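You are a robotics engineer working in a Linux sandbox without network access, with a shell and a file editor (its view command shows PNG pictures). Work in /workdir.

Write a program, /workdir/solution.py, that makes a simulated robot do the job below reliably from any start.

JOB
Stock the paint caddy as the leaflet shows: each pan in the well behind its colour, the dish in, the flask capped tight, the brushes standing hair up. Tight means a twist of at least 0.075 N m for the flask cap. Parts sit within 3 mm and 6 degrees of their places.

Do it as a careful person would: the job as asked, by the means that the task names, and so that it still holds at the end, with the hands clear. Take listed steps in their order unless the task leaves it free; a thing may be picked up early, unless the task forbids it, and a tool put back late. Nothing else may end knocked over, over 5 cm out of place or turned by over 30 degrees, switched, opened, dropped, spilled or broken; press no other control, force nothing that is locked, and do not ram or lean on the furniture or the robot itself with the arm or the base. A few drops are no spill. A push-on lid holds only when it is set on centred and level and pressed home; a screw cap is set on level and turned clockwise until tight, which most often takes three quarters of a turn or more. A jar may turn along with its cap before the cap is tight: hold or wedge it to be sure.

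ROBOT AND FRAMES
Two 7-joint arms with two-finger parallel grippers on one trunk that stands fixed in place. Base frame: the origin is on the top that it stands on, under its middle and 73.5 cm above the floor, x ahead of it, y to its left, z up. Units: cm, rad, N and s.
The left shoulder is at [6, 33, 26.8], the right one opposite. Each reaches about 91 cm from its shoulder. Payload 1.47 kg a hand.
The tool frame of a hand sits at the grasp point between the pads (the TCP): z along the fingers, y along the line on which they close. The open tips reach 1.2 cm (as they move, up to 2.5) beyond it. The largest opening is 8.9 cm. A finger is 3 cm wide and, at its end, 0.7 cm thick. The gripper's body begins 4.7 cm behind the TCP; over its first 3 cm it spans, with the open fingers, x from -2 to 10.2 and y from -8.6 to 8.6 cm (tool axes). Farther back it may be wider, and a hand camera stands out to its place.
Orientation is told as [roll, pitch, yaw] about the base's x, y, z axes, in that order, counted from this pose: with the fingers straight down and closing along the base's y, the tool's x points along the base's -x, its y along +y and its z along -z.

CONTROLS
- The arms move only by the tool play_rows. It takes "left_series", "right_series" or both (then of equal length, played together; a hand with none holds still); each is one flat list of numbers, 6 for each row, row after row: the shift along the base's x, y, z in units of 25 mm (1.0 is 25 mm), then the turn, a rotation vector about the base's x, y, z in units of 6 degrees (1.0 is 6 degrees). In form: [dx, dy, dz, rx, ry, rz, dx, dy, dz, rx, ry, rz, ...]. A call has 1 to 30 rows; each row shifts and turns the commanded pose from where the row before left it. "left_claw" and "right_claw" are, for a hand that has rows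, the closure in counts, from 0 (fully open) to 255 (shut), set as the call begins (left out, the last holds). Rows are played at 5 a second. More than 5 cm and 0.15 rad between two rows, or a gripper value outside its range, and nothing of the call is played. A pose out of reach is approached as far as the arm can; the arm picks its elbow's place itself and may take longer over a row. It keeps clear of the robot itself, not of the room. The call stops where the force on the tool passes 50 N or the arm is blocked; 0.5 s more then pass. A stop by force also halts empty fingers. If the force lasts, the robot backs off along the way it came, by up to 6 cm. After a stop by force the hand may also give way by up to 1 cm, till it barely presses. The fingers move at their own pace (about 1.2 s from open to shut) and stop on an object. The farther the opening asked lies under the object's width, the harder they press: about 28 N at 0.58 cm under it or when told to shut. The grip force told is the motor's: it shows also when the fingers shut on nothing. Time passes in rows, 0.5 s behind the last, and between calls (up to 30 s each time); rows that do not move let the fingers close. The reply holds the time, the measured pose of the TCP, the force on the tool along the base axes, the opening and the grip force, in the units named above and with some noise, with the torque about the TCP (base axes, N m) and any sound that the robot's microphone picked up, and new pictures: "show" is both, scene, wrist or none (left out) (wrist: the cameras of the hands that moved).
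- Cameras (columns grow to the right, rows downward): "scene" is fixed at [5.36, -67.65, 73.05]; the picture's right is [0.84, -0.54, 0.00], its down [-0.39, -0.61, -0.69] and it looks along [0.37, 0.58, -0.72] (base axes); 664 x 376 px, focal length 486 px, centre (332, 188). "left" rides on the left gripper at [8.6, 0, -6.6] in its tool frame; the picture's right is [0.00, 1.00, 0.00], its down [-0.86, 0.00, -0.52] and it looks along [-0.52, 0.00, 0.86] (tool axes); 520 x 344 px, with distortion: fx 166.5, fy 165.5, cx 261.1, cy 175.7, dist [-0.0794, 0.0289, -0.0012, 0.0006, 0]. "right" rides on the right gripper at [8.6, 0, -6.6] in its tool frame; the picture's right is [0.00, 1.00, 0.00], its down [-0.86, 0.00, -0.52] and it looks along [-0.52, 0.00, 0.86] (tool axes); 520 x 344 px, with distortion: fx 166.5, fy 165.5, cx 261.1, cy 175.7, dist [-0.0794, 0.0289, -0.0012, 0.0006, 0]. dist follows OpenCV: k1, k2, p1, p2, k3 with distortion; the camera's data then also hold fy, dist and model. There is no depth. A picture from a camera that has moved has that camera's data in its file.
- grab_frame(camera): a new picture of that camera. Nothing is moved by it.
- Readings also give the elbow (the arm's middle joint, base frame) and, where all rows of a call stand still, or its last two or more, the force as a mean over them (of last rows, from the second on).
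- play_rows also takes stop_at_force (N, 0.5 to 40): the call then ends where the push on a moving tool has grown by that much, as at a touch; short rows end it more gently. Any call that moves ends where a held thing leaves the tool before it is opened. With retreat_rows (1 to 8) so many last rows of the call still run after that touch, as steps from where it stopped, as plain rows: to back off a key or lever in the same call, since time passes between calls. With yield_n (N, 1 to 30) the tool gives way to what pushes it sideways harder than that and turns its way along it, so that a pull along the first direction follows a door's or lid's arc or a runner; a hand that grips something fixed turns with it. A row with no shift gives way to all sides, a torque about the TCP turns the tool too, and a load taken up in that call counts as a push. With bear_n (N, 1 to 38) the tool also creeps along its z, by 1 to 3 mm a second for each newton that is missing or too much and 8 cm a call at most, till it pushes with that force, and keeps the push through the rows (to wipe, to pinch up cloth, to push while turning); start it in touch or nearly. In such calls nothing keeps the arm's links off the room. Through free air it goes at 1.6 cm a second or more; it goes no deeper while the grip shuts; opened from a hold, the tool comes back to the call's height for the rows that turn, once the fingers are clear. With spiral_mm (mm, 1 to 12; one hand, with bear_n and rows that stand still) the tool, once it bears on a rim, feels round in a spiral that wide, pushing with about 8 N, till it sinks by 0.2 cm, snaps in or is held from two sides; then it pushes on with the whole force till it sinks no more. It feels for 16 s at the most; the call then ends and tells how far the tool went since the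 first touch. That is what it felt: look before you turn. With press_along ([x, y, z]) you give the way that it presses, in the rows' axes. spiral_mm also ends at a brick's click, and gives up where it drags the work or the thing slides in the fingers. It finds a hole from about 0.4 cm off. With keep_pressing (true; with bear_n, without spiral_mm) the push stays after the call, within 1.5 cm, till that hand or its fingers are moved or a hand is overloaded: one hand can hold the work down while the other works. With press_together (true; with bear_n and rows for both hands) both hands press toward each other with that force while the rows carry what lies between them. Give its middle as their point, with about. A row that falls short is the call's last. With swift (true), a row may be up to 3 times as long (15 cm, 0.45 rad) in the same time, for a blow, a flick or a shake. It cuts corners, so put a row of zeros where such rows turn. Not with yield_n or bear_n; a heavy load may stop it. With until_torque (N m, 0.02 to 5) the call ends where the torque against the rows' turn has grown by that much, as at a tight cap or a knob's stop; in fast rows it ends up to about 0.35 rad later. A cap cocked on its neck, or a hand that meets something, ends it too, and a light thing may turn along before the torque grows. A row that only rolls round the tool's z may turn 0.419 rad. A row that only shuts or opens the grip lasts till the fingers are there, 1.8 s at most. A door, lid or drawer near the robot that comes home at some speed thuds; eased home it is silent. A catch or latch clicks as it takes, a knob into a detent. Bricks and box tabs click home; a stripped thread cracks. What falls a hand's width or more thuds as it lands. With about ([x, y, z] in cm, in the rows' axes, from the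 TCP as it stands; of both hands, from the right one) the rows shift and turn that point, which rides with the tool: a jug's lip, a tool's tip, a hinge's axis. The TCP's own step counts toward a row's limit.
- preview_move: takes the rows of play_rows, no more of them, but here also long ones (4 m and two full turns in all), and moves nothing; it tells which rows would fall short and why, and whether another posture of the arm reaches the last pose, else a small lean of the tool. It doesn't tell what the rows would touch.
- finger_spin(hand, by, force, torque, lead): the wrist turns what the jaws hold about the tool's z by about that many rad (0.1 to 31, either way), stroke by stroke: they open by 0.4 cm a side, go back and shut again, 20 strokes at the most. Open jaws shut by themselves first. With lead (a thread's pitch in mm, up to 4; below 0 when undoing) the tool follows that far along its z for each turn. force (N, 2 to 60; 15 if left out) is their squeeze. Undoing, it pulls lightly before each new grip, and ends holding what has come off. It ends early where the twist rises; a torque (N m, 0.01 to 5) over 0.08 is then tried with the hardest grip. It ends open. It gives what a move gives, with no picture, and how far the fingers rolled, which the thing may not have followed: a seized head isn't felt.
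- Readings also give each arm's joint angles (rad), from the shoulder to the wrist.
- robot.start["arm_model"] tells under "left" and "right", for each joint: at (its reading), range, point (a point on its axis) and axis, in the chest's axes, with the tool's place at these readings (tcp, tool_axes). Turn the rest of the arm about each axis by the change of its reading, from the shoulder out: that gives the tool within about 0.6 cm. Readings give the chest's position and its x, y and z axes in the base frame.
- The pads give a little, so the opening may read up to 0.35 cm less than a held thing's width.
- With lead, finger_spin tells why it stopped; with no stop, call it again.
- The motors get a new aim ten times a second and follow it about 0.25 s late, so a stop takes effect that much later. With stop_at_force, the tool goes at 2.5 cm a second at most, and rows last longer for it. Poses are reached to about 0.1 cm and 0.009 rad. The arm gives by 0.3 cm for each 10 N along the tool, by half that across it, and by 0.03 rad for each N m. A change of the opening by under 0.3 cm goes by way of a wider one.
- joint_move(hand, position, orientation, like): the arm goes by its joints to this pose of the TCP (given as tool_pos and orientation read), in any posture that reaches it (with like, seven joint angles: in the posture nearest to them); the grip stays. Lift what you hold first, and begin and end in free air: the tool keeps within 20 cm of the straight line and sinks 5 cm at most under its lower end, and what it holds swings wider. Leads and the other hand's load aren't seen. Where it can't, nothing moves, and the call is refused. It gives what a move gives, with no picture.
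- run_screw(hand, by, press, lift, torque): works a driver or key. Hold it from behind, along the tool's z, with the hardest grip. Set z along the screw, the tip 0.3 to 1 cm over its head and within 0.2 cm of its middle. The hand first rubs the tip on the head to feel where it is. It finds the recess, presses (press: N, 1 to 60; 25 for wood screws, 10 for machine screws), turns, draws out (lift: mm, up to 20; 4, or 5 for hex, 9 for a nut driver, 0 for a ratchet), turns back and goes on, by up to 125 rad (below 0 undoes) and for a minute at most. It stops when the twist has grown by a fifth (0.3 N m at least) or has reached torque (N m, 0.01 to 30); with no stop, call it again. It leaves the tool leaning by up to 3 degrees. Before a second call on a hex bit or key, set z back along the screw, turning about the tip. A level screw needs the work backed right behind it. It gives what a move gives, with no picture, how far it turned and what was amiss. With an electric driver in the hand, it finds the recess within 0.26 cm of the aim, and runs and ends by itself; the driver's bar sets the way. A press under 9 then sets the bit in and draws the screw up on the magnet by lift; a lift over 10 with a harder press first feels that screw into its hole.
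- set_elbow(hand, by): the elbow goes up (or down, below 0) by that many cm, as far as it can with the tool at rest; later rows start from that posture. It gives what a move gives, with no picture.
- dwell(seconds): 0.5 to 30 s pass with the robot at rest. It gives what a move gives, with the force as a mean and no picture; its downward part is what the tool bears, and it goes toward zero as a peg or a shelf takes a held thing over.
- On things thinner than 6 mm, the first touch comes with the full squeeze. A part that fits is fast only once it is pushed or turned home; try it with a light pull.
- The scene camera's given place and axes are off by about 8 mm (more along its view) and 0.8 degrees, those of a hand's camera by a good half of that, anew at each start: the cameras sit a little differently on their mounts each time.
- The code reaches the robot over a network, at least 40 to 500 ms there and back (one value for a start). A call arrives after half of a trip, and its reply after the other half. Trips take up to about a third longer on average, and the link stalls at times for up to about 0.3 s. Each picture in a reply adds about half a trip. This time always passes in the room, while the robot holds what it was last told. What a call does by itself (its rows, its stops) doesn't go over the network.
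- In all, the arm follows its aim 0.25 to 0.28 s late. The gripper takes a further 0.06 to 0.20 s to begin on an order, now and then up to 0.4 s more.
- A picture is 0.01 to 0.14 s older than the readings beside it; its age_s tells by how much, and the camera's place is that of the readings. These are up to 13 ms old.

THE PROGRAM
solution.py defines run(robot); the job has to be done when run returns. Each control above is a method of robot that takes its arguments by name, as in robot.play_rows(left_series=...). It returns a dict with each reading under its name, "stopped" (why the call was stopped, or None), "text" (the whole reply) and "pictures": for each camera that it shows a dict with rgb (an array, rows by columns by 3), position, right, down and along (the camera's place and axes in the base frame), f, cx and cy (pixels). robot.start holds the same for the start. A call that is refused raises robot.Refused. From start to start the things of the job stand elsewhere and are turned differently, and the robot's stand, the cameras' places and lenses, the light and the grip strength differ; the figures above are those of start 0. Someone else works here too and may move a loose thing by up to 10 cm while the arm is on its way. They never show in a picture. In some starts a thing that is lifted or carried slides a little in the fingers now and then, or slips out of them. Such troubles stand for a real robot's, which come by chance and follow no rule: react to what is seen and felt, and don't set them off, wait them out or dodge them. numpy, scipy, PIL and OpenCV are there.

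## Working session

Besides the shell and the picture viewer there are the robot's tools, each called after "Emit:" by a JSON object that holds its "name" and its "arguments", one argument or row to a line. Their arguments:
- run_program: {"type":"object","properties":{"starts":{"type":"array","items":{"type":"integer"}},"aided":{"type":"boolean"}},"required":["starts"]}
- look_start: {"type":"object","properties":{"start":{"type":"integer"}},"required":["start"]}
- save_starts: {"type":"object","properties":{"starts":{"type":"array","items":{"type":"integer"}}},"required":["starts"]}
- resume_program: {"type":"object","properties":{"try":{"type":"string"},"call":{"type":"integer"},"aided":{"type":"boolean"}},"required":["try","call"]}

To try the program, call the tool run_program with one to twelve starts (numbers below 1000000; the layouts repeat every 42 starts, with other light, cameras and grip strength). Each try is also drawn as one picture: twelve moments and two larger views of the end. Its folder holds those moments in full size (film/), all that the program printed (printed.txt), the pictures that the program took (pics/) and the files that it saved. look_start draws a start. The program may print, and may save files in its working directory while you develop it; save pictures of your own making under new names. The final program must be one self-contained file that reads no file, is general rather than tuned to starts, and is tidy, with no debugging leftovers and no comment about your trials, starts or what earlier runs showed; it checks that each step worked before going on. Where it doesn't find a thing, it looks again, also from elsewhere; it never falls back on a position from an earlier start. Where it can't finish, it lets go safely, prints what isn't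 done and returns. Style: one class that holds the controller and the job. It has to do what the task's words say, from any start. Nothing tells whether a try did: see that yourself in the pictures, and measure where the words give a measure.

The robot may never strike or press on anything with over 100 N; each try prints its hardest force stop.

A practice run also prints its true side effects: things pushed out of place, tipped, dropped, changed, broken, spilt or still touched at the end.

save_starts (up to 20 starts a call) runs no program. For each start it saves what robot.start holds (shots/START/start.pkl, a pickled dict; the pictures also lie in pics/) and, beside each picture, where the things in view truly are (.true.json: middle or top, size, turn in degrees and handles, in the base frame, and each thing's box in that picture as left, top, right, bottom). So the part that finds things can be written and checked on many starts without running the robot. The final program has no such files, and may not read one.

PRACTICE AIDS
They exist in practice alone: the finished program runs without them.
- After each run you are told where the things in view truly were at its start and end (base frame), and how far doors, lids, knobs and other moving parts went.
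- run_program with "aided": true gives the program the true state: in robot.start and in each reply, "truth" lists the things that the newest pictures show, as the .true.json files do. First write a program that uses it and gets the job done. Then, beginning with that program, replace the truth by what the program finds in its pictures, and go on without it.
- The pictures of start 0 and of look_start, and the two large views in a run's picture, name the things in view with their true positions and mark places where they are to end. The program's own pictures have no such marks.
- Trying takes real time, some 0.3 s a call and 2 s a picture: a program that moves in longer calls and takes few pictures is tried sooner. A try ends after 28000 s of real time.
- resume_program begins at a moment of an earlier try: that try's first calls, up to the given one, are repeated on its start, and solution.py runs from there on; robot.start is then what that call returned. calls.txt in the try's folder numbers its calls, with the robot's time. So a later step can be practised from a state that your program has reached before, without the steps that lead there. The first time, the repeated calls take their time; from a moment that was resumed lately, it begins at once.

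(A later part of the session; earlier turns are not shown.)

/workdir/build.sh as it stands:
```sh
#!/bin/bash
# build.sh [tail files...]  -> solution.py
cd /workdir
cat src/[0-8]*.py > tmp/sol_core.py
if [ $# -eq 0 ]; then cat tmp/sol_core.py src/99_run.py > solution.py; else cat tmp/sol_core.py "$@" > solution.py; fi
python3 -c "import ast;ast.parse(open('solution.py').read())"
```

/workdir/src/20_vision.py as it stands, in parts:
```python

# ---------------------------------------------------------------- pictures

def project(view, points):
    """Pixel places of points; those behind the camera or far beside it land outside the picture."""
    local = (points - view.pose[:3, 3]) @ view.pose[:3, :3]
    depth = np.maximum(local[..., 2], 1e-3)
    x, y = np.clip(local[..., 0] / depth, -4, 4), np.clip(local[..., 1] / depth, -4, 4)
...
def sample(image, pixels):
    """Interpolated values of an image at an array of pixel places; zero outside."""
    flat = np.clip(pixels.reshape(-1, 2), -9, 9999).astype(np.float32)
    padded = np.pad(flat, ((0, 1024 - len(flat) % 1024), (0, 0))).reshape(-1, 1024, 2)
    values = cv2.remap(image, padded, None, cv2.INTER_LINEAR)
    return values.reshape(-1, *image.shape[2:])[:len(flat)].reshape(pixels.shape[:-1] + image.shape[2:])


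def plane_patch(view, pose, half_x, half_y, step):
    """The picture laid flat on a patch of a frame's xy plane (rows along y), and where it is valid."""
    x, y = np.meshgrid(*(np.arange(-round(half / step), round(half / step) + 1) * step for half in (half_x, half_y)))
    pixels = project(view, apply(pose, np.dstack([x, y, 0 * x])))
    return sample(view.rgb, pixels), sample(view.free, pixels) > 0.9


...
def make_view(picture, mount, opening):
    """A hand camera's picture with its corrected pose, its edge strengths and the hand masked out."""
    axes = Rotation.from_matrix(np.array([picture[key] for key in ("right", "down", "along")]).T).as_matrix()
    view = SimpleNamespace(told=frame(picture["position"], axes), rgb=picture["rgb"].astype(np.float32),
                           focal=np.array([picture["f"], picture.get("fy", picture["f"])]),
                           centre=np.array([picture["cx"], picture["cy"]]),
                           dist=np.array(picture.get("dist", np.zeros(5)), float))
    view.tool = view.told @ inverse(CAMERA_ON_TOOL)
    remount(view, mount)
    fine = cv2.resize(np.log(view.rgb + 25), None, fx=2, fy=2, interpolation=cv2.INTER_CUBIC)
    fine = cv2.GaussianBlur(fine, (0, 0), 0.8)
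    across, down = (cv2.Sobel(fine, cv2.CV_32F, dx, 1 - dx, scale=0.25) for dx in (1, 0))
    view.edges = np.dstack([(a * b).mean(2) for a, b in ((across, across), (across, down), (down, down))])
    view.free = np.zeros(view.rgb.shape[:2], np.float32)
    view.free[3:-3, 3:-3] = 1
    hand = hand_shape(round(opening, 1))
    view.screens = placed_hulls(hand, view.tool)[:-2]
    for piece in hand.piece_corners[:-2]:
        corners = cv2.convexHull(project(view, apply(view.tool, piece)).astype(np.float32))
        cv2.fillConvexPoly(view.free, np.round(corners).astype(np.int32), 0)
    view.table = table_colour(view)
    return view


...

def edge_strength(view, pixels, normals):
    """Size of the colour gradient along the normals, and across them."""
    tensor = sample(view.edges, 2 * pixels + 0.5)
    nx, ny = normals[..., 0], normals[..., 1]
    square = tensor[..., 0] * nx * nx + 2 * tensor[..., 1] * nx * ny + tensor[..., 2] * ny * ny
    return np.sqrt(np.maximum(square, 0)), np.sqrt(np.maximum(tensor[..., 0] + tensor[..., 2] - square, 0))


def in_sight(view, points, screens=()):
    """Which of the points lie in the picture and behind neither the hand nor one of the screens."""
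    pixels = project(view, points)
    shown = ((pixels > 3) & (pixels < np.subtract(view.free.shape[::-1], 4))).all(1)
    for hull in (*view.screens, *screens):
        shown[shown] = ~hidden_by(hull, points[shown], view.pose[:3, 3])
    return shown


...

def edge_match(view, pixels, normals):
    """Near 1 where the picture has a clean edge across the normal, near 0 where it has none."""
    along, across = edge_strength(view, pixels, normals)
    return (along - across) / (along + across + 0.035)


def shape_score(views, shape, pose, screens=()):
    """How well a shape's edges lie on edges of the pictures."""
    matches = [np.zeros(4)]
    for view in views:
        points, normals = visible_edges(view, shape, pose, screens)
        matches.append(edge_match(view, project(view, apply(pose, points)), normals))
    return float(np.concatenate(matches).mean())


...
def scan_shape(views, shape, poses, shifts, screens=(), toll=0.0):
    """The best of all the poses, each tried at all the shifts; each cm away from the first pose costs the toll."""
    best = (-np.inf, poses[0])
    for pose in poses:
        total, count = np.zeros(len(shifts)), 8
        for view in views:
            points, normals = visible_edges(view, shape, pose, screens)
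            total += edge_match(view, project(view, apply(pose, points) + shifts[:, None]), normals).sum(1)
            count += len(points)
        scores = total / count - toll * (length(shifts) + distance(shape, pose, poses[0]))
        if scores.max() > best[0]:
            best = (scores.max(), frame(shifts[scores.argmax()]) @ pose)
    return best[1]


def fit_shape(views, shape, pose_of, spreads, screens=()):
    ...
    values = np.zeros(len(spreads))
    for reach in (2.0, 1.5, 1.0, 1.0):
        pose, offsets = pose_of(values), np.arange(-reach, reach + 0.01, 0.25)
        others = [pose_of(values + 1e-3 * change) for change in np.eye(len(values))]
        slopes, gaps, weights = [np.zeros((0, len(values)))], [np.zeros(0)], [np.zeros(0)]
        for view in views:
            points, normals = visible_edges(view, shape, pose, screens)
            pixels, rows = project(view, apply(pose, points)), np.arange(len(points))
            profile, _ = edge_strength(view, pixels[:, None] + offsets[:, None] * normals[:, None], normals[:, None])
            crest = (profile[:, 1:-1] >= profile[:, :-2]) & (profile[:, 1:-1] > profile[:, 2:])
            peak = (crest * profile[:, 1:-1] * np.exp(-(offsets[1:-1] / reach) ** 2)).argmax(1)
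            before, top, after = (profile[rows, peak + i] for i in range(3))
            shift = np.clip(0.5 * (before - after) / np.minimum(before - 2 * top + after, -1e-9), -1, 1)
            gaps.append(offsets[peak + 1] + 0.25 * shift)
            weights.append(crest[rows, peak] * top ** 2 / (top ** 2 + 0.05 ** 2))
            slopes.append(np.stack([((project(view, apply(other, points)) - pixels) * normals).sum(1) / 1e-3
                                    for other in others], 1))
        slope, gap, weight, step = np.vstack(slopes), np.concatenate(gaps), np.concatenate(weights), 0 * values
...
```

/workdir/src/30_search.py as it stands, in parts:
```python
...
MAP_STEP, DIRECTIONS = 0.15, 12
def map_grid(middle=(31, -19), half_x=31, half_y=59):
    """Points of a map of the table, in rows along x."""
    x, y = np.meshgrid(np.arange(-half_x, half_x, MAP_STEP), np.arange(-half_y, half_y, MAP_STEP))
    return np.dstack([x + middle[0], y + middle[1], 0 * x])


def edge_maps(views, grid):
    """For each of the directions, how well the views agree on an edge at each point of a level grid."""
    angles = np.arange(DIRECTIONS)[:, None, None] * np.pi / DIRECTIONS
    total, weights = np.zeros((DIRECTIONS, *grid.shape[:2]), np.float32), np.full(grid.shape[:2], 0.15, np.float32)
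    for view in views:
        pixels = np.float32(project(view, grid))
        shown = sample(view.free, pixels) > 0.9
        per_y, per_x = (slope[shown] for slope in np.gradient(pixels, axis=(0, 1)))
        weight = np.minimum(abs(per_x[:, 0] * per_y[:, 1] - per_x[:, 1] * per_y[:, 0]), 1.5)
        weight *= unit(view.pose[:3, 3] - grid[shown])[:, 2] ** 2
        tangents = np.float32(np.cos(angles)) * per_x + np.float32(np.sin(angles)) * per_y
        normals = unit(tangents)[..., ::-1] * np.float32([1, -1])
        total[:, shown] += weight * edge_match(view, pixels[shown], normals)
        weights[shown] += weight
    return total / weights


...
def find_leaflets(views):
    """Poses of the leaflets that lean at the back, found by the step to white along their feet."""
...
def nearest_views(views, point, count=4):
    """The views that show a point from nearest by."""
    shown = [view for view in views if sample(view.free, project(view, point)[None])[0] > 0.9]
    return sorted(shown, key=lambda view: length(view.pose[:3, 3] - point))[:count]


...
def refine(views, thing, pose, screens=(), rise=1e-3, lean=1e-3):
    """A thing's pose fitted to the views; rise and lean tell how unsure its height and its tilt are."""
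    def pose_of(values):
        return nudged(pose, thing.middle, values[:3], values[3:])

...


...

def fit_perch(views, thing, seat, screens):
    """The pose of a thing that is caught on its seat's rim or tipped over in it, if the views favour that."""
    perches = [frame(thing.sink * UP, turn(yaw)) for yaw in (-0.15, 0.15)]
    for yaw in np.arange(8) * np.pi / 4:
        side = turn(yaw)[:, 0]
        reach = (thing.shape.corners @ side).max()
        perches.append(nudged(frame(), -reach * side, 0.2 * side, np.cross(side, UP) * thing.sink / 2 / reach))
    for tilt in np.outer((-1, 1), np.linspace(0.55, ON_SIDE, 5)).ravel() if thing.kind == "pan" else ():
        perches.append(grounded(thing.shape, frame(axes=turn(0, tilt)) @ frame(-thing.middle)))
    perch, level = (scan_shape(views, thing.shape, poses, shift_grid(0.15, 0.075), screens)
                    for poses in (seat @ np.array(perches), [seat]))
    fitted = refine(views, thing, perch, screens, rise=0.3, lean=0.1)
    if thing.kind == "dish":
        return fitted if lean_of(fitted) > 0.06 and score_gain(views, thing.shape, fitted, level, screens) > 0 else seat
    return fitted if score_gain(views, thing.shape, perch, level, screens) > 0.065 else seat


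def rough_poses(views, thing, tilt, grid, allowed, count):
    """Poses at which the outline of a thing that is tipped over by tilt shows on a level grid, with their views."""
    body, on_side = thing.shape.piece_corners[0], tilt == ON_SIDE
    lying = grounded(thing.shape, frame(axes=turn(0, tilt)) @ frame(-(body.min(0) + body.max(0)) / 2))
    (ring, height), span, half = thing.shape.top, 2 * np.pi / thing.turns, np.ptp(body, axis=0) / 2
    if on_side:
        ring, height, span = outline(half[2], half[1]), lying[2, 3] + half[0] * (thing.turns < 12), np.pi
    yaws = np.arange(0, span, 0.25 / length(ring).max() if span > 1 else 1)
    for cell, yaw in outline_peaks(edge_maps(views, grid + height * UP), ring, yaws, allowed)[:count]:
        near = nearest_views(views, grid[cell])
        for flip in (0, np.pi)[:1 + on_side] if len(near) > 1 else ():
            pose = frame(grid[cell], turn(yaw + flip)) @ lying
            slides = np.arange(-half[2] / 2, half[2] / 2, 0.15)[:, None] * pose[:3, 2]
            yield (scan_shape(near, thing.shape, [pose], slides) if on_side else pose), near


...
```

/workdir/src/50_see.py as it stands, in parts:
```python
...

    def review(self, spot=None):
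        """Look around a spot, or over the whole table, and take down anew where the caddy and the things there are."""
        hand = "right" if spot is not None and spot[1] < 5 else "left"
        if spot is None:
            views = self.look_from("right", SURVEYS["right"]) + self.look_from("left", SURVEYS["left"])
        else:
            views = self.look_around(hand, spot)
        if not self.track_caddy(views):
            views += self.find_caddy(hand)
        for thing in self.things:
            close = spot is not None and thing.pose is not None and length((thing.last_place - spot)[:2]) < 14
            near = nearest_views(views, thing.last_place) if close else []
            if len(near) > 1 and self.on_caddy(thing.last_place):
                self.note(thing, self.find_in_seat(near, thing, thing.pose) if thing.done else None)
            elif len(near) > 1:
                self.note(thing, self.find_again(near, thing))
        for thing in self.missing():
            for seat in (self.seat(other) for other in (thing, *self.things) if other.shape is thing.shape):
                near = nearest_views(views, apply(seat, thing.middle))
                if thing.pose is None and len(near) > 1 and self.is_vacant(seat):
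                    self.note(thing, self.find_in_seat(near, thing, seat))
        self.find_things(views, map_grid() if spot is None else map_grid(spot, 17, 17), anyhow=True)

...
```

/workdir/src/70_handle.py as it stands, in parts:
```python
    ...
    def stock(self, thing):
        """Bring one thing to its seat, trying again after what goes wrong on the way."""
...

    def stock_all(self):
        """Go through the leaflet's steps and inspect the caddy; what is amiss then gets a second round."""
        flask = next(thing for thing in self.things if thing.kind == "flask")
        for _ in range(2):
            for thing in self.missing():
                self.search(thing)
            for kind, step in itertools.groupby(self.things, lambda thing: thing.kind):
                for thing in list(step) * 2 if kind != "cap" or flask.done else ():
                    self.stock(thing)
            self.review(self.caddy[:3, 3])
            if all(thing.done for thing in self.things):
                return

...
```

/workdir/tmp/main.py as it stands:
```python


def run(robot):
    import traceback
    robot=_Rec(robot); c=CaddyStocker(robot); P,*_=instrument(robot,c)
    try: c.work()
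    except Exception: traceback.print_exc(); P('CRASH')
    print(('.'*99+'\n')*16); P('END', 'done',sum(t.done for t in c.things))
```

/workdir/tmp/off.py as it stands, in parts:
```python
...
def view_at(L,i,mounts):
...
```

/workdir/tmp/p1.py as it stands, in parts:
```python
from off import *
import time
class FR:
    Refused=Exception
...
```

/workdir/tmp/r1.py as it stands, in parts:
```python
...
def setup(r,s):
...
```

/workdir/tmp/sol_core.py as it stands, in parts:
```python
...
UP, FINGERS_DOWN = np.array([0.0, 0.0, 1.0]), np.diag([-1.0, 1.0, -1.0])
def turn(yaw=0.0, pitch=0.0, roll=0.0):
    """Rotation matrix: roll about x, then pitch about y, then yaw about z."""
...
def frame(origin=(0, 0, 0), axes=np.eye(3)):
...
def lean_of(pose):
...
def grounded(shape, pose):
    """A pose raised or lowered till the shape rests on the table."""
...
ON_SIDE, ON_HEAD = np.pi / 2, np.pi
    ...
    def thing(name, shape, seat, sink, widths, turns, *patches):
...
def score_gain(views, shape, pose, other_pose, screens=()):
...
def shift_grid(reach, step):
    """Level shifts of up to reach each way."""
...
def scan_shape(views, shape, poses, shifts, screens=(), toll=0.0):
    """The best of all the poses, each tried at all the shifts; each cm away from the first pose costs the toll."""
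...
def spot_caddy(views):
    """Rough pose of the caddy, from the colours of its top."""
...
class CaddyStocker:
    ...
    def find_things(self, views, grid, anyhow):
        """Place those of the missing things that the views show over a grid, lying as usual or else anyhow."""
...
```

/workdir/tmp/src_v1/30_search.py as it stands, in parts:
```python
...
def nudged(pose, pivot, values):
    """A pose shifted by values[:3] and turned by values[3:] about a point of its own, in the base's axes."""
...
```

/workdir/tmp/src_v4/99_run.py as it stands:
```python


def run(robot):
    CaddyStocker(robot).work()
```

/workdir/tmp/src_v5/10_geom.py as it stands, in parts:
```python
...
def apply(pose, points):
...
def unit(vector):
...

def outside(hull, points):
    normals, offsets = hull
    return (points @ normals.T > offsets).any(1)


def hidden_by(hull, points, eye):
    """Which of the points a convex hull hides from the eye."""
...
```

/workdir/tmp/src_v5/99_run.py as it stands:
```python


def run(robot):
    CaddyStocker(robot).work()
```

```bash
cd /workdir && python3 - <<'EOF'
import re
p='src/30_search.py'; s=open(p).read()
old=s[s.index('def fit_perch'):s.index('def rough_poses')]
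new='''def fit_perch(views, thing, seat, screens):
    """The pose of a thing that is caught on its seat's rim or tipped over in it, if the views favour that."""
    perches = [frame(thing.sink * UP, turn(yaw)) for yaw in (-0.15, 0.15)]
    for yaw in np.arange(8) * np.pi / 4:
        side = turn(yaw)[:, 0]
        reach = (thing.shape.corners @ side).max()
        perches.append(nudged(frame(), -reach * side, 0.2 * side, np.cross(side, UP) * thing.sink / 2 / reach))
    tipped = [grounded(thing.shape, frame(axes=turn(0, tilt)) @ frame(-thing.middle))
              for tilt in np.outer((-1, 1), np.linspace(0.55, ON_SIDE, 7)).ravel()]
    level, perch, tipped = (scan_shape(views, thing.shape, seat @ np.array(poses), shift_grid(0.15, 0.075), screens)
                            for poses in ([frame()], perches, tipped))
    if thing.kind == "dish":
        fitted = refine(views, thing, perch, screens, rise=0.3, lean=0.1)
        return fitted if lean_of(fitted) > 0.06 and score_gain(views, thing.shape, fitted, level, screens) > 0 else seat
    for pose, least_gain in ((tipped, 0.0 if len(views) > 2 else 0.065), (perch, 0.065)):
        if score_gain(views, thing.shape, pose, level, screens) > least_gain:
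            return refine(views, thing, pose, screens, rise=0.3, lean=0.1)
    return seat


'''
s=s.replace(old,new); open(p,'w').write(s)
EOF
./build.sh tmp/rec.py tmp/dbg.py tmp/main.py; cd tmp; cat > mem.py <<'EOF'
from r1 import *
import resource,tracemalloc
def rss(): return resource.getrusage(resource.RUSAGE_SELF).ru_maxrss/1024
print('imports',rss())
c,L,E,m,G,e=setup('020','87'); print('log',rss())
tracemalloc.start()
vs=[view_at(L,i,m) for i in G if i<=e[0]]; print(len(vs),'views',[x/1e6 for x in tracemalloc.get_traced_memory()]); tracemalloc.reset_peak()
t0=time.time(); spot_caddy(vs[:8]); print('spot',[x/1e6 for x in tracemalloc.get_traced_memory()],time.time()-t0); tracemalloc.reset_peak()
t0=time.time(); find_leaflets(vs); print('leaf',[x/1e6 for x in tracemalloc.get_traced_memory()],time.time()-t0); tracemalloc.reset_peak()
t0=time.time(); em=edge_maps(vs,map_grid()); print('edge',[x/1e6 for x in tracemalloc.get_traced_memory()],time.time()-t0,em.sum()); del em; tracemalloc.reset_peak()
t0=time.time(); c.find_things(vs,map_grid(),False); print('find',[x/1e6 for x in tracemalloc.get_traced_memory()],time.time()-t0); tracemalloc.reset_peak()
print(rss())
EOF
python3 mem.py
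```

```text
imports 90.0234375
log 155.54296875
20 views [229.188679, 262.948089]
spot [229.195533, 236.134438] 1.144026279449463
leaf [229.205044, 254.310633] 0.39000487327575684
edge [244.850925, 351.901247] 2.282823085784912 9650.596
find [229.413166, 420.907772] 52.395707845687866
596.44921875
```

```bash
cd /workdir && cp -r src tmp/src_v6a && python3 - <<'EOF'
def sub(p,a,b):
    s=open(p).read(); assert s.count(a)==1,(p,a,s.count(a)); open(p,'w').write(s.replace(a,b))
sub('src/10_geom.py','''def outside(hull, points):
    normals, offsets = hull
    return (points @ normals.T > offsets).any(1)
''','''def outside(hull, points):
    inside = np.arange(len(points))
    for normal, offset in zip(*hull):
        inside = inside[points[inside] @ normal <= offset]
    return np.bincount(inside, minlength=len(points)) == 0
''')
sub('src/20_vision.py','''    return values.reshape(-1, *image.shape[2:])[:len(flat)].reshape(pixels.shape[:-1] + image.shape[2:])
''','''    return np.float32(values.reshape(-1, *image.shape[2:])[:len(flat)].reshape(pixels.shape[:-1] + image.shape[2:]))
''')
sub('src/20_vision.py','''rgb=picture["rgb"].astype(np.float32),''','''rgb=np.ascontiguousarray(picture["rgb"]),''')
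sub('src/20_vision.py','''np.log(view.rgb + 25)''','''np.log(np.float32(view.rgb) + 25)''')
sub('src/20_vision.py','''    view.edges = np.dstack([(a * b).mean(2) for a, b in ((across, across), (across, down), (down, down))])
    view.free = np.zeros(view.rgb.shape[:2], np.float32)
    view.free[3:-3, 3:-3] = 1
''','''    tensor = np.dstack([(a * b).mean(2) for a, b in ((across, across), (across, down), (down, down))])
    view.edges = np.int16(np.round(EDGE_SCALE * tensor / np.maximum(tensor.max(2, keepdims=True), 1)))
    view.free = np.zeros(view.rgb.shape[:2], np.uint8)
    view.free[3:-3, 3:-3] = 255
''')
sub('src/20_vision.py','''    tensor = sample(view.edges, 2 * pixels + 0.5)
''','''    tensor = sample(view.edges, 2 * pixels + 0.5) / EDGE_SCALE
''')
sub('src/20_vision.py','''# ---------------------------------------------------------------- pictures

''','''# ---------------------------------------------------------------- pictures

EDGE_SCALE = 32000


''')
sub('src/20_vision.py','''def plane_patch(''','''def is_free(view, pixels):
    """Which of the pixel places lie in the picture and off the hand."""
    return sample(view.free, pixels) > 230


def plane_patch(''')
sub('src/20_vision.py','''sample(view.rgb, pixels), sample(view.free, pixels) > 0.9''','''sample(view.rgb, pixels), is_free(view, pixels)''')
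sub('src/30_search.py','''        shown = sample(view.free, pixels) > 0.9
''','''        shown = is_free(view, pixels)
''')
sub('src/30_search.py','''if sample(view.free, project(view, point)[None])[0] > 0.9]''','''if is_free(view, project(view, point)[None])[0]]''')
sub('src/30_search.py','''    angles = np.arange(DIRECTIONS)[:, None, None] * np.pi / DIRECTIONS
''','''    angles = np.arange(DIRECTIONS, dtype=np.float32) * np.pi / DIRECTIONS
''')
sub('src/30_search.py','''        tangents = np.float32(np.cos(angles)) * per_x + np.float32(np.sin(angles)) * per_y
        normals = unit(tangents)[..., ::-1] * np.float32([1, -1])
        total[:, shown] += weight * edge_match(view, pixels[shown], normals)
        weights[shown] += weight
''','''        tensor = edge_tensor(view, pixels[shown])
        for layer, angle in zip(total, angles):
            normals = unit(np.cos(angle) * per_x + np.sin(angle) * per_y)[:, ::-1] * np.float32([1, -1])
            layer[shown] += weight * edge_match(tensor, normals)
        weights[shown] += weight
''')
s=open('src/20_vision.py').read()
a=s.index('def edge_strength'); b=s.index('def in_sight')
s=s[:a]+'''def edge_tensor(view, pixels):
    """Products of the colour gradient's two parts at the pixel places."""
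    return sample(view.edges, 2 * pixels + 0.5) / EDGE_SCALE


def edge_strength(tensor, normals):
    """Size of the colour gradient along the normals, and across them."""
    nx, ny = normals[..., 0], normals[..., 1]
    square = tensor[..., 0] * nx * nx + 2 * tensor[..., 1] * nx * ny + tensor[..., 2] * ny * ny
    return np.sqrt(np.maximum(square, 0)), np.sqrt(np.maximum(tensor[..., 0] + tensor[..., 2] - square, 0))


'''+s[b:]
open('src/20_vision.py','w').write(s)
sub('src/20_vision.py','''def edge_match(view, pixels, normals):''','''def edge_match(tensor, normals):''')
sub('src/20_vision.py','''    along, across = edge_strength(view, pixels, normals)''','''    along, across = edge_strength(tensor, normals)''')
sub('src/20_vision.py','''edge_match(view, project(view, apply(pose, points)), normals))''','''edge_match(edge_tensor(view, project(view, apply(pose, points))), normals))''')
sub('src/20_vision.py','''            total += edge_match(view, project(view, apply(pose, points) + shifts[:, None]), normals).sum(1)''','''            total += edge_match(edge_tensor(view, project(view, apply(pose, points) + shifts[:, None])), normals).sum(1)''')
sub('src/20_vision.py','''            profile, _ = edge_strength(view, pixels[:, None] + offsets[:, None] * normals[:, None], normals[:, None])
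''','''            tensor = edge_tensor(view, pixels[:, None] + offsets[:, None] * normals[:, None])
            profile, _ = edge_strength(tensor, normals[:, None])
''')
sub('src/50_see.py','''    def review(self''','''    def review(self''')
sub('src/70_handle.py','''                for thing in list(step) * 2 if kind != "cap" or flask.done else ():
                    self.stock(thing)
''','''                if kind != "cap" or flask.done:
                    self.stock_step(list(step))
''')
sub('src/70_handle.py','''    def stock_all(self):''','''    def stock_step(self, things):
        """Stock the things of one step; the pans, which can upset one another, are inspected before going on."""
        for thing in things:
            self.stock(thing)
        if things[0].kind == "pan":
            self.review(self.caddy[:3, 3])
        for thing in things:
            self.stock(thing)

    def stock_all(self):''')
EOF
grep -n "edge_match\|edge_strength\|\.free\|\.rgb" src/*.py tmp/v.py; awk 'length>120' src/*.py; ./build.sh tmp/rec.py tmp/dbg.py tmp/main.py; cd tmp; python3 mem.py
```

```text
src/20_vision.py:31:    return sample(view.free, pixels) > 230
src/20_vision.py:38:    return sample(view.rgb, pixels), is_free(view, pixels)
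src/20_vision.py:73:    fine = cv2.resize(np.log(np.float32(view.rgb) + 25), None, fx=2, fy=2, interpolation=cv2.INTER_CUBIC)
src/20_vision.py:78:    view.free = np.zeros(view.rgb.shape[:2], np.uint8)
src/20_vision.py:79:    view.free[3:-3, 3:-3] = 255
src/20_vision.py:84:        cv2.fillConvexPoly(view.free, np.round(corners).astype(np.int32), 0)
src/20_vision.py:98:def edge_strength(tensor, normals):
src/20_vision.py:108:    shown = ((pixels > 3) & (pixels < np.subtract(view.free.shape[::-1], 4))).all(1)
src/20_vision.py:126:def edge_match(tensor, normals):
src/20_vision.py:128:    along, across = edge_strength(tensor, normals)
src/20_vision.py:137:        matches.append(edge_match(edge_tensor(view, project(view, apply(pose, points))), normals))
src/20_vision.py:158:            total += edge_match(edge_tensor(view, project(view, apply(pose, points) + shifts[:, None])), normals).sum(1)
src/20_vision.py:182:            profile, _ = edge_strength(tensor, normals[:, None])
src/25_caddy.py:37:            seen = colour_traits(sample(view.rgb, pixel), view.table)
src/30_search.py:27:            layer[shown] += weight * edge_match(tensor, normals)
src/30_search.py:83:                seen.append(colour_traits(np.median(sample(view.rgb, project(view, points[shown])), 0), view.table))
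src/60_plan.py:78:        best, free = (np.inf, None), self.free_place(handy, thing)
src/70_handle.py:99:        staged = self.put(hand, self.free_place(hand, thing))
tmp/v.py:14:    im=np.clip(v.rgb,0,255).astype(np.uint8)[:,:,::-1].copy()
imports 89.91796875
log 155.4375
20 views [89.65987, 139.598928]
spot [89.666978, 96.5934] 0.9803123474121094
leaf [89.676266, 114.777691] 0.32608819007873535
edge [105.323037, 161.417799] 2.1165895462036133 9631.886
find [89.883887, 176.930518] 50.98543572425842
344.44140625
```

```bash
cd /workdir/tmp; cat s8.py | head -30; (timeout 560 python3 r1.py 020_87 020_88 020_93 020_104 020_112 2>&1 | cut -c1-330 > o1.txt & timeout 560 python3 p2.py 6 10 11 13 14 16 17 18 2>&1 > o2.txt; wait); cat o1.txt o2.txt
```

```text
"find_in_seat on recorded views"
from r1 import *
for a in sys.argv[1:]:
    r,s=a.split('_'); c,L,E,m,G,e=setup(r,s); cnt=0; out=[]
    for i,ev in enumerate(E):
        end=next((x for x in E[i+1:] if x[1]=='state'),None)
        if end is None: break
        c.caddy=end[2]
        if ev[1]=='before' and ev[5] is not None and c.on_caddy(np.array(ev[5])):
            cnt+=1
            if cnt>2: continue
            idx=[g for g in G if ev[0]<g<=end[0]][:4]
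        elif ev[1]=='placed' and ev[0]<520: idx=[ev[0]]
        else: continue
        vs=[view_at(L,g,m) for g in idx]; tru={t['name']:t for v in vs for t in v.truth or []}; st={}
        for t in c.things:
            k=[x for n,x in tru.items() if n.endswith(t.name.replace(' pan',' paint pan'))]
            seat=c.seat(t); st[t.name]=k[0]['tilt'] if k and length(np.array(k[0]['centre'])-apply(seat,t.middle))<.8 else None
            t.done=bool(st[t.name] is not None or end[4][t.name][1]); t.pose=seat if t.done else None; t.last_place=apply(seat,t.middle)
        for t in c.things:
            if len(vs)==1 and t.name!=ev[2]: continue
            near=nearest_views(vs,t.last_place)
            if not near: continue
            seat=c.seat(t); p=c.find_in_seat(near,t,seat); res='seat' if p is seat else 'none' if p is None else 'perch'
            exp='none' if not t.done else 'perch' if (st[t.name] or 0)>3 and t.kind!='brush' else 'seat'
            out.append(res==exp)
            if res!=exp: print('  ',s,ev[0],len(vs),t.name,'exp',exp,'got',res,st[t.name],flush=True)
    print(a,sum(out),len(out),flush=True)
020_87 37s diff {} worst [(0.33, 'black brush'), (0.36, 'brown pan'), (0.36, 'purple pan'), (0.36, 'teal pan')]
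   red brush err new [-0.084 -0.076 -0.027] old [-0.109 -0.098  0.042]
020_88 36s diff {} worst [(0.36, 'purple pan'), (0.38, 'teal pan'), (0.39, 'red pan'), (0.4, 'blue pan')]
   red brush err new [0.036 0.063 0.162] old [0.036 0.062 0.162]
020_93 36s diff {} worst [(0.34, 'purple pan'), (0.36, 'brown pan'), (0.38, 'green pan'), (0.38, 'red brush')]
   red brush err new [-0.118 -0.236 -0.055] old [-0.121 -0.236 -0.056]
020_104 36s diff {} worst [(0.33, 'grey pan'), (0.34, 'brown pan'), (0.34, 'green pan'), (0.36, 'purple pan')]
   red brush err new [-0.011  0.054  0.114] old [-0.01   0.054  0.113]
020_112 33s diff {} worst [(0.34, 'purple pan'), (0.38, 'green pan'), (0.38, 'red brush'), (0.39, 'brown pan')]
   red brush err new [ 0.034 -0.05   0.063] old [ 0.034 -0.05   0.062]
6
    32s
    grey pan r STAGE r11.7>34.4 p-0.50>-0.50 w2.0 o3.4 d0.27 play 0.10 0.92 18s
    teal pan r r21.9>43.0 p0.00>0.00 w3.2 o4.6 d0.00 play 0.03 0.42 1s
    blue brush l r19.4>40.8 p-0.30>1.27 w0.9 o2.3 d0.96 play 0.15 0.15 1s
    red brush l r22.1>37.1 p-0.30>1.27 w0.7 o2.1 d0.96 play 0.22 0.14 1s
10
    23s
    blue pan r r20.4>33.0 p0.62>0.62 w2.0 o3.4 d0.03 play 0.12 0.38 3s
    orange pan r r11.7>44.5 p-0.50>-0.50 w3.2 o4.6 d0.02 play 0.06 1.13 6s
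    blue brush l r26.4>40.7 p-0.30>1.27 w0.9 o2.3 d0.96 play 0.39 0.16 1s
11
    15s
    pink pan r r22.2>37.7 p0.00>0.00 w3.2 o4.6 d0.00 play 0.04 0.37 1s
    grey pan r r17.8>32.5 p0.30>0.30 w3.2 o4.6 d0.01 play 0.13 0.07 2s
    teal pan r r23.3>42.0 p0.00>0.00 w3.2 o4.6 d0.00 play 0.08 0.41 1s
    black brush l r26.2>46.1 p-0.30>1.27 w1.1 o2.5 d0.96 play 0.32 0.30 1s
    red brush l r23.0>36.5 p-0.30>1.27 w0.7 o2.1 d0.96 play 0.22 0.21 1s
13
    13s
    grey pan unknown
14
    20s
    pink pan r r22.8>39.4 p0.00>0.00 w3.2 o4.6 d0.00 play 0.06 0.39 1s
    grey pan r r11.8>33.0 p0.75>0.75 w3.2 o4.6 d0.03 play 0.08 0.28 4s
    blue brush l r26.8>40.2 p-0.30>1.27 w0.9 o2.3 d0.96 play 0.37 0.22 1s
16
    18s
    blue pan unknown
    orange pan r r13.4>43.9 p0.62>0.62 w3.2 o4.6 d0.03 play 0.13 0.16 4s
    teal pan r r22.5>44.1 p0.00>0.00 w3.2 o4.6 d0.00 play 0.05 0.43 1s
17
    26s
    orange pan r STAGE r10.1>37.2 p-0.50>-0.50 w2.0 o4.2 d0.27 play 0.07 0.98 10s
    grey pan unknown
    beige pan r r22.8>38.7 p0.00>0.00 w3.2 o4.6 d0.00 play 0.06 0.38 1s
    blue brush l r22.9>39.6 p-0.30>1.27 w0.9 o2.3 d0.96 play 0.26 0.22 1s
    red brush l r25.6>34.9 p-0.30>1.27 w0.7 o2.1 d0.96 play 0.34 0.19 1s
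18
    13s
    blue pan unknown
    orange pan unknown
    grey pan unknown
    beige pan r r22.3>38.8 p0.00>0.00 w3.2 o4.6 d0.00 play 0.05 0.38 1s
    blue brush l r26.7>41.8 p-0.30>1.27 w0.9 o2.3 d0.96 play 0.39 0.28 1s
```

```bash
cd /workdir; grep -B4 -A6 "travel FAILED" runs/020_start93/printed.txt runs/020_start104/printed.txt runs/019_start54/printed.txt -h | cut -c1-220; grep -B6 -A6 "put FAILED" runs/020_start88/printed.txt | cut -c1-220
```

```text
[308 633s]   placed green pan True 1 sc 0.50 miss 0.20 seat [24.22  5.16  2.92] [([24.3, 5.2, 2.9], -103.0, 0)]
[308 633s] PLAN teal pan ('right', array([15.  , -0.03,  3.42,  0.9 ,  1.47]), 3.2, 4.6, '') dt 8.4
[315 662s]   again teal pan ok 1 [ 20.87 -34.2    0.71] d [-0.01  0.12] sc 0.54 miss 0.20 [([20.9, -34.2, 0.7], -97.0, 0)]
[318 668s]   hold A [-0.09 -0.  ] 0.1 deg sc 0.42 ('true-est', array([0.12, 0.01, 0.01]), 0)
[319 671s]   travel FAILED right [24.63  7.02  7.82  0.9  -1.79] [ 30.   -33.54  11.     0.9    1.43] None None
[319 671s]   put FAILED w 3.19 None
[323 678s]   hold B [ 0.01 -0.26] 0.1 deg sc 0.53 ('true-est', array([ 0.06, -0.02,  0.27]), 0)
[325 683s]   lower True err [ 0.05  0.04 -0.25] pitch 0.90  he force on the tool changed by as muc
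[327 686s]   SET ASIDE
[346 731s]   caddy True (array([26.24, -3.95,  0.  ]), -102.9)
[346 731s] REVIEW [24.83  7.9   2.2 ] changed [] missing [] dt 1.9
--
[365 769s] PLAN dish ('right', array([41.3 ,  0.52,  2.81,  0.  ,  3.11]), 5.55, 7.0, '') dt 0.7
[370 779s]   again dish ok 1 [ 41.81 -12.36   0.89] d [ 0.03 -0.  ] sc 0.61 miss 0.12 [([41.8, -12.3, 0.9], -67.0, 0)]
[373 785s]   hold A [-0.02  0.  ] -0.1 deg sc 0.47 ('true-est', array([-0.01, -0.04,  0.02]), 0)
   STOP 374 play_rows stopped in row 4 (right hand): the held thing left the tool; the commanded pose is now the measured one
[374 789s]   travel FAILED right [ 20.9  -12.07   7.17   0.    -2.31] [ 41.7  -12.2   11.03   0.    -2.69] stopped in row 4 (right hand): the held thing left the tool; the commanded pose is now the measured one None
[374 789s]   put FAILED w 0.02 stopped in row 4 (right hand): the held thing left the tool; the commanded pose is now the measured one
[387 811s] REVIEW [ 41.76 -12.28   5.96] changed [('dish', (array([ 41.85, -12.68,   0.89]), (0.5, 'tilt', 0.0)), np.False_, [([41.8, -12.6, 0.9], -68.0, 0)])] missing [] dt 4.0
[387 811s] PLAN dish ('right', array([41.2 ,  0.52,  2.81,  0.  ,  0.54]), 5.55, 7.0, '') dt 0.5
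[392 825s]   again dish ok 1 [ 41.8  -12.69   0.89] d [-0.05 -0.01] sc 0.61 miss 0.11 [([41.8, -12.6, 0.9], -68.0, 0)]
[395 830s]   hold A [0.07 0.  ] 0.0 deg sc 0.53 ('true-est', array([ 0.03, -0.04,  0.04]), 0)
[399 840s]   hold B [-0.  0.] 0.1 deg sc 0.51 ('true-est', array([ 0.03, -0.08,  0.03]), 0)
--
[38 47s] CADDY right {'calibrate': True} 4 (array([ 27.09, -14.88,   0.  ]), -91.3, 'tilt', 0.0) [0.352, 0.46, -0.366, -0.004, 0.001, -0.007]
[55 81s] CADDY left {'calibrate': True} 4 (array([ 27.1 , -14.88,   0.  ]), -91.3, 'tilt', 0.0) [-0.055, 0.037, -0.952, 0.001, -0.005, -0.01]
[67 99s] found; missing [] leaflets [(array([ 52. , -17.5,   0. ]), -10.5), (array([55.5 , 39.25,  0.  ]), -1.5)]
[67 99s] PLAN blue pan ('right', array([14.24,  1.22,  3.59,  0.5 ,  0.43]), 3.2, 4.6, '') dt 2.2
[69 102s]   travel FAILED right [ 10.83 -17.98   6.66   0.5   -4.64] [ 24.6  -59.03  28.02  -0.     1.05] None None
[69 102s]   pick FAILED w 8.87 [ 24.6  -59.02  27.99] None
[81 121s] REVIEW [ 10.96 -19.78   0.71] changed [] missing [] dt 1.0
[81 121s] PLAN blue pan ('right', array([14.25,  1.2 ,  3.63, -0.5 ,  2.01]), 2.0, 3.4, '') dt 2.5
[87 140s]   again blue pan ok 1 [ 10.99 -19.75   0.71] d [ 0.01 -0.04] sc 0.56 miss 0.10 [([11.0, -19.7, 0.7], -86.0, 0)]
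[90 145s]   hold A [-0.15 -0.  ] 0.0 deg sc 0.35 ('true-est', array([ 0.17, -0.01, -0.06]), 0)
[94 154s]   hold B [0. 0.] -0.0 deg sc 0.39 ('true-est', array([ 0.11, -0.09, -0.02]), 0)
--
[149 277s] PLAN orange pan ('right', array([14.24, -1.32,  3.59, -0.5 ,  2.56]), 3.2, 4.6, '') dt 1.1
[155 291s]   again orange pan ok 1 [  9.46 -46.69   0.71] d [-0.05 -0.01] sc 0.47 miss 0.11 [([9.5, -46.7, 0.7], -109.0, 0)]
[158 296s]   hold A [-0.06 -0.  ] 0.0 deg sc 0.49 ('true-est', array([ 0.06,  0.  , -0.01]), 0)
   STOP 160 joint_move stopped (right hand): the held thing left the tool; the commanded pose is now the measured one
[160 302s]   travel FAILED right [ 23.25 -16.21   8.03  -0.5   -1.39] [ 28.75 -28.92  10.69  -0.51  -2.4 ] stopped (right hand): the held thing left the tool; the commanded pose is now the measured one None
[160 302s]   put FAILED w 0.0 stopped (right hand): the held thing left the tool; the commanded pose is now the measured one
[173 321s] REVIEW [ 20.36 -42.51   9.34] changed [('orange pan', (array([ 23.53, -47.97,   0.72]), (120.6, 'tilt', 0.0)), np.False_, [([23.5, -48.0, 0.7], -59.0, 0)])] missing [] dt 11.6
[173 321s] PLAN orange pan ('right', array([21.82, -0.71,  3.5 , -0.3 ,  3.11]), 3.2, 5.4, '') dt 22.6
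[179 363s]   again orange pan ok 1 [ 23.54 -47.95   0.71] d [0.01 0.03] sc 0.46 miss 0.14 [([23.5, -48.0, 0.7], -59.0, 0)]
[182 367s]   hold A [0.06 0.  ] -0.0 deg sc 0.16 ('true-est', array([-0.02,  0.15, -0.02]), 0)
[187 375s]   hold B [-0.   -0.01] -0.0 deg sc 0.16 ('true-est', array([-0.09,  0.08, -0.01]), 0)
--
[546 1194s]   placed black brush True 1 sc 0.37 miss 0.23 seat [ 28.49 -25.19   8.6 ] []
[546 1194s] PLAN blue brush ('left', array([47.85, -0.94,  3.68, -0.5 ,  3.87]), 0.9, 2.3, '') dt 0.4
[551 1209s]   again blue brush ok 1 [35.45 -5.92  1.73] d [-0.06  0.09] sc 0.51 miss 0.21 []
[554 1213s]   hold A [ 0.12 -0.04] 0.4 deg sc 0.46 
[555 1216s]   travel FAILED left [ 27.07 -17.41  11.12   1.06  -4.53] [34.16 -5.62 19.02 -0.5  -3.37] None None
[559 1226s]   hold B [ 0.   -0.07] 0.0 deg sc 0.37 
[562 1233s]   lower True err [ 0.01 -0.   -0.21] pitch 1.06 PRESS 
[566 1238s]   caddy UNTRACKED (array([ 22.57, -24.73,   0.  ]), -79.8)
[581 1264s] REVIEW [ 27.38 -19.29   8.6 ] changed [] missing [] dt 7.5
[581 1264s] PLAN red brush ('left', array([45.49, -0.88,  3.6 , -0.5 ,  3.81]), 0.7, 2.1, '') dt 0.4
[588 1288s]   again red brush ok 1 [36.22 -2.52  1.66] d [-0.07 -0.21] sc 0.47 miss 0.18 [([36.2, -2.4, 1.7], -102.0, 90)]
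[144 290s]   hold B [-0.   -0.04] -0.0 deg sc 0.41 ('true-est', array([ 0.16, -0.02,  0.06]), 0)
[146 294s]   lower True err [ 0.02  0.03 -0.04] pitch -0.30  he force on the tool changed by as muc
[149 297s]   placed pink pan True 1 sc 0.49 miss 0.32 seat [27.08 -9.89  2.92] [([27.1, -9.9, 2.9], 99.0, 0)]
[149 297s] PLAN red pan ('right', array([39.88, -0.03,  3.17,  0.  ,  1.65]), 3.2, 4.6, '') dt 0.7
[154 308s]   again red pan ok 1 [ 45.91 -34.     0.71] d [0.02 0.03] sc 0.57 miss 0.12 [([45.9, -34.0, 0.7], -86.0, 0)]
[157 312s]   hold A [-0.13 -0.  ] -0.1 deg sc 0.51 ('true-est', array([ 0.1 ,  0.05, -0.02]), 0)
[157 312s]   put FAILED w 3.22 None
[161 321s]   hold B [0.   0.01] -0.0 deg sc 0.49 ('true-est', array([ 0.17,  0.01, -0.06]), 0)
[163 325s]   lower True err [-0.11 -0.07  0.04] pitch 0.00  he force on the tool changed by as muc
[165 327s]   SET ASIDE
[178 348s] REVIEW [26.63 -7.12  2.2 ] changed [] missing [] dt 1.6
[178 348s] PLAN red pan ('right', array([35.8 , -0.33,  3.18,  0.  ,  2.95]), 3.2, 4.6, '') dt 0.7
[183 360s]   again red pan ok 1 [ 39.88 -44.49   0.72] d [-0.01  0.08] sc 0.55 miss 0.11 [([39.8, -44.5, 0.7], -30.0, 0)]
```

```bash
cd /workdir/tmp; (timeout 560 python3 s8.py 020_112 020_87 020_88 > o1.txt 2>&1 & timeout 560 python3 s8.py 020_93 020_104 020_118 020_122 > o2.txt 2>&1; wait); cat o1.txt o2.txt
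```

```text
020_112 36 36
020_87 36 36
020_88 54 54
020_93 54 54
   104 252 1 brown pan exp seat got perch 0
020_104 35 36
020_118 36 36
   122 106 1 purple pan exp seat got perch 0
020_122 35 36
```

```bash
cd /workdir; ./build.sh tmp/rec.py tmp/dbg.py tmp/main.py; cp -r src tmp/src_v6; (nohup sh -c 'while true; do echo $(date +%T) $(free -m | sed -n 2p) $(ps -eo rss --sort=-rss | sed -n 2,4p); sleep 10; done' > tmp/memlog.txt 2>&1 &)
```

```text
(no output)
```

Emit:
{"name": "run_program", "arguments": {
  "starts": [132,136,137,139,140,142,143,144,148],
  "aided": true
}}

```text
start 132: the program ran to its end; ended at 1106 s after 526 calls; force stops 0; side effects: none; picture: runs/021_start132/film.png
truly, at the start (base frame, cm): paint caddy middle [23.4, -4.8, 1.4], turned -102.0 degrees; yellow paint pan middle [39.8, -17.7, 0.7], turned -72.0 degrees; orange paint pan middle [12.4, -22.8, 0.7], turned -91.0 degrees; red paint pan middle [40.0, -22.8, 0.7], turned -73.0 degrees; pink paint pan middle [32.5, -26.6, 0.7], turned -83.0 degrees; purple paint pan middle [49.3, -31.0, 0.7], turned -17.0 degrees; blue paint pan middle [22.1, -23.1, 0.7], turned -104.0 degrees; teal paint pan middle [27.9, -32.5, 0.7], turned -69.0 degrees; green paint pan middle [43.5, -29.3, 0.7], turned -84.0 degrees; beige paint pan middle [29.2, -22.5, 0.7], turned -75.0 degrees; brown paint pan middle [34.3, -31.5, 0.7], turned -117.0 degrees; grey paint pan middle [16.2, -27.5, 0.7], turned -90.0 degrees; black paint pan middle [35.0, -22.5, 0.7], turned -95.0 degrees; mixing dish middle [41.6, -11.4, 0.9], turned -79.0 degrees; square water flask middle [41.0, -4.3, 3.1], turned -89.0 degrees; thin red brush middle [23.8, 18.5, 1.7], turned -90.0 degrees
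truly, at the end (base frame, cm): paint caddy middle [23.4, -4.8, 1.4], turned -102.0 degrees; yellow paint pan middle [27.4, 5.8, 2.9], turned 78.0 degrees; orange paint pan middle [26.8, 3.1, 2.9], turned -102.0 degrees; red paint pan middle [26.2, 0.4, 2.9], turned -102.0 degrees; pink paint pan middle [25.6, -2.4, 2.9], turned 77.0 degrees; purple paint pan middle [25.0, -5.1, 2.9], turned 78.0 degrees; blue paint pan middle [24.4, -7.8, 2.9], turned -102.0 degrees; teal paint pan middle [22.0, 7.0, 2.9], turned 77.0 degrees; green paint pan middle [21.3, 4.2, 2.9], turned 78.0 degrees; beige paint pan middle [20.7, 1.6, 2.9], turned 78.0 degrees; brown paint pan middle [20.1, -1.2, 2.9], turned 78.0 degrees; grey paint pan middle [19.5, -4.0, 2.9], turned 77.0 degrees; black paint pan middle [18.9, -6.7, 2.9], turned 78.0 degrees; mixing dish middle [18.1, -12.9, 3.1], turned -120.0 degrees; square water flask middle [25.5, -14.6, 4.3], turned 169.0 degrees; thin red brush middle [31.2, 4.2, 8.6], turned -147.0 degrees
12s]   lower True err [ 0.04 -0.07  0.21] pitch 1.07  he force on the tool changed by as muc
[490 1016s]   placed blue brush True 1 sc 0.55 miss 0.36 seat [29.95 -1.6   8.6 ] []
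[490 1016s] PLAN red brush ('left', array([21.93, -0.72,  3.74, -0.5 ,  3.85]), 0.7, 2.1, '') dt 0.5
[496 1032s]   again red brush ok 1 [23.93 18.55  1.8 ] d [0.1  0.06] sc 0.53 miss 0.18 [([23.8, 18.5, 1.8], -90.0, 90)]
[499 1037s]   hold A [-0.08 -0.07] 0.6 deg sc 0.56 ('true-est', array([ 0.24,  0.08, -0.16]), 90)
[503 1048s]   hold B [0.02 0.05] -0.2 deg sc 0.52 ('true-est', array([-0.15, -0.02, -0.23]), 1)
[505 1054s]   lower True err [-0.   -0.03  0.24] pitch 1.06  he force on the tool changed by as muc
[509 1058s]   placed red brush True 1 sc 0.57 miss 0.24 seat [31.18  4.3   8.6 ] [([31.2, 4.2, 8.6], -147.0, 0)]
[524 1086s] REVIEW [23.38 -4.74  0.  ] changed [] missing [] dt 14.7
...................................................................................................
...................................................................................................
...................................................................................................
...................................................................................................
...................................................................................................
...................................................................................................
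...................................................................................................
...................................................................................................
...................................................................................................
...................................................................................................
...................................................................................................
...................................................................................................
...................................................................................................
...................................................................................................
...................................................................................................
...................................................................................................

[526 1106s] END done 18

start 136: the program ran to its end; ended at 965 s after 481 calls; force stops 0; side effects: none; picture: runs/021_start136/film.png
truly, at the start (base frame, cm): paint caddy middle [25.2, -3.7, 1.4], turned -100.0 degrees; yellow paint pan middle [35.9, -25.8, 0.7], turned -89.0 degrees; orange paint pan middle [7.3, -22.2, 0.7], turned 131.0 degrees; red paint pan middle [39.6, -20.3, 0.7], turned -130.0 degrees; pink paint pan middle [16.7, -23.3, 0.7], turned -128.0 degrees; purple paint pan middle [48.2, -30.5, 0.7], turned -80.0 degrees; blue paint pan middle [9.8, -12.8, 0.7], turned -114.0 degrees; teal paint pan middle [26.9, -32.3, 0.7], turned -70.0 degrees; green paint pan middle [41.8, -26.2, 0.7], turned -103.0 degrees; beige paint pan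 middle [28.6, -22.0, 0.7], turned -88.0 degrees; brown paint pan middle [39.1, -34.2, 0.7], turned 131.0 degrees; grey paint pan middle [23.2, -26.3, 0.7], turned -118.0 degrees; black paint pan middle [34.5, -22.2, 0.7], turned -94.0 degrees; mixing dish middle [42.1, -13.0, 0.9], turned -85.0 degrees; square water flask middle [39.5, -5.5, 3.1], turned -95.0 degrees; thin red brush middle [32.6, 19.4, 1.7], turned -75.0 degrees
truly, at the end (base frame, cm): paint caddy middle [25.2, -3.7, 1.4], turned -101.0 degrees; yellow paint pan middle [28.8, 7.0, 2.9], turned 79.0 degrees; orange paint pan middle [28.3, 4.3, 2.9], turned 79.0 degrees; red paint pan middle [27.9, 1.4, 2.9], turned -101.0 degrees; pink paint pan middle [27.3, -1.3, 2.9], turned -101.0 degrees; purple paint pan middle [26.8, -4.0, 2.9], turned 79.0 degrees; blue paint pan middle [26.4, -6.7, 2.9], turned 79.0 degrees; teal paint pan middle [23.4, 8.0, 2.9], turned 79.0 degrees; green paint pan middle [22.9, 5.2, 2.9], turned 79.0 degrees; beige paint pan middle [22.3, 2.5, 2.9], turned 79.0 degrees; brown paint pan middle [21.9, -0.3, 2.9], turned -101.0 degrees; grey paint pan middle [21.3, -2.9, 2.9], turned -101.0 degrees; black paint pan middle [20.8, -5.8, 2.9], turned 79.0 degrees; mixing dish middle [20.2, -12.0, 3.1], turned 26.0 degrees; square water flask middle [27.6, -13.4, 4.3], turned 81.0 degrees; thin red brush middle [32.8, 5.6, 8.6], turned -146.0 degrees
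.47 
[439 873s]   lower True err [ 0.01 -0.13  0.28] pitch 1.07 PRESS 
[443 878s]   placed blue brush True 1 sc 0.45 miss 0.36 seat [31.66 -0.31  8.6 ] []
[443 878s] PLAN red brush ('left', array([29.02, -0.5 ,  3.77, -0.5 ,  3.91]), 0.7, 2.1, '') dt 0.6
[448 893s]   again red brush ok 1 [32.8  19.22  1.83] d [ 0.11 -0.15] sc 0.50 miss 0.14 [([32.7, 19.3, 1.8], -75.0, 90)]
[451 897s]   hold A [-0.02  0.01] -0.1 deg sc 0.53 ('true-est', array([ 0.15, -0.05, -0.14]), 90)
[455 908s]   hold B [-0.02  0.09] 0.1 deg sc 0.46 ('true-est', array([-0.06,  0.03, -0.23]), 0)
[458 915s]   lower True err [0.12 0.   0.18] pitch 1.07 PRESS 
[462 920s]   placed red brush True 1 sc 0.58 miss 0.27 seat [32.85  5.53  8.6 ] [([32.8, 5.6, 8.6], -146.0, 0)]
[477 947s]   caddy True (array([25.26, -3.71,  0.  ]), -100.6)
[477 947s] REVIEW [25.34 -3.76  0.  ] changed [] missing [] dt 14.5
...................................................................................................
...................................................................................................
...................................................................................................
...................................................................................................
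...................................................................................................
...................................................................................................
...................................................................................................
...................................................................................................
...................................................................................................
...................................................................................................
...................................................................................................
...................................................................................................
...................................................................................................
...................................................................................................
...................................................................................................
...................................................................................................

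[479 965s] END done 18

start 137: the program ran to its end; ended at 980 s after 471 calls; force stops 0; side effects: none; picture: runs/021_start137/film.png
truly, at the start (base frame, cm): paint caddy middle [26.1, -5.0, 1.4], turned -87.0 degrees; yellow paint pan middle [35.6, -28.4, 0.7], turned -93.0 degrees; orange paint pan middle [23.3, -33.2, 0.7], turned -112.0 degrees; red paint pan middle [49.3, -19.5, 0.7], turned -112.0 degrees; pink paint pan middle [27.8, -29.0, 0.7], turned -90.0 degrees; purple paint pan middle [48.3, -24.6, 0.7], turned -94.0 degrees; blue paint pan middle [14.2, -21.8, 0.7], turned -68.0 degrees; teal paint pan middle [29.3, -33.1, 0.7], turned 113.0 degrees; green paint pan middle [43.3, -26.9, 0.7], turned -76.0 degrees; beige paint pan middle [28.3, -23.8, 0.7], turned -87.0 degrees; brown paint pan middle [43.0, -31.7, 0.7], turned -103.0 degrees; grey paint pan middle [10.9, -15.5, 0.7], turned -75.0 degrees; black paint pan middle [36.8, -22.0, 0.7], turned -95.0 degrees; mixing dish middle [44.9, -12.2, 0.9], turned -115.0 degrees; square water flask middle [43.9, -3.7, 3.1], turned -61.0 degrees; thin red brush middle [23.0, 16.5, 1.7], turned -105.0 degrees
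truly, at the end (base frame, cm): paint caddy middle [26.3, -5.0, 1.4], turned -86.0 degrees; yellow paint pan middle [27.2, 6.3, 2.9], turned 94.0 degrees; orange paint pan middle [27.3, 3.5, 2.9], turned -86.0 degrees; red paint pan middle [27.4, 0.7, 2.9], turned 94.0 degrees; pink paint pan middle [27.6, -2.1, 2.9], turned 94.0 degrees; purple paint pan middle [27.8, -4.9, 2.9], turned -87.0 degrees; blue paint pan middle [28.1, -7.7, 2.9], turned 94.0 degrees; teal paint pan middle [21.6, 5.9, 2.9], turned -86.0 degrees; green paint pan middle [21.8, 3.1, 2.9], turned 94.0 degrees; beige paint pan middle [21.9, 0.4, 2.9], turned 94.0 degrees; brown paint pan middle [22.1, -2.4, 2.9], turned -87.0 degrees; grey paint pan middle [22.3, -5.2, 2.9], turned 94.0 degrees; black paint pan middle [22.5, -8.0, 2.9], turned 94.0 degrees; mixing dish middle [23.3, -14.3, 3.1], turned -53.0 degrees; square water flask middle [30.9, -13.8, 4.3], turned -85.0 degrees; thin red brush middle [31.2, 5.8, 8.6], turned -100.0 degrees

[430 887s]   lower True err [ 0.02 -0.01 -0.02] pitch 1.07  he force on the tool changed by as muc
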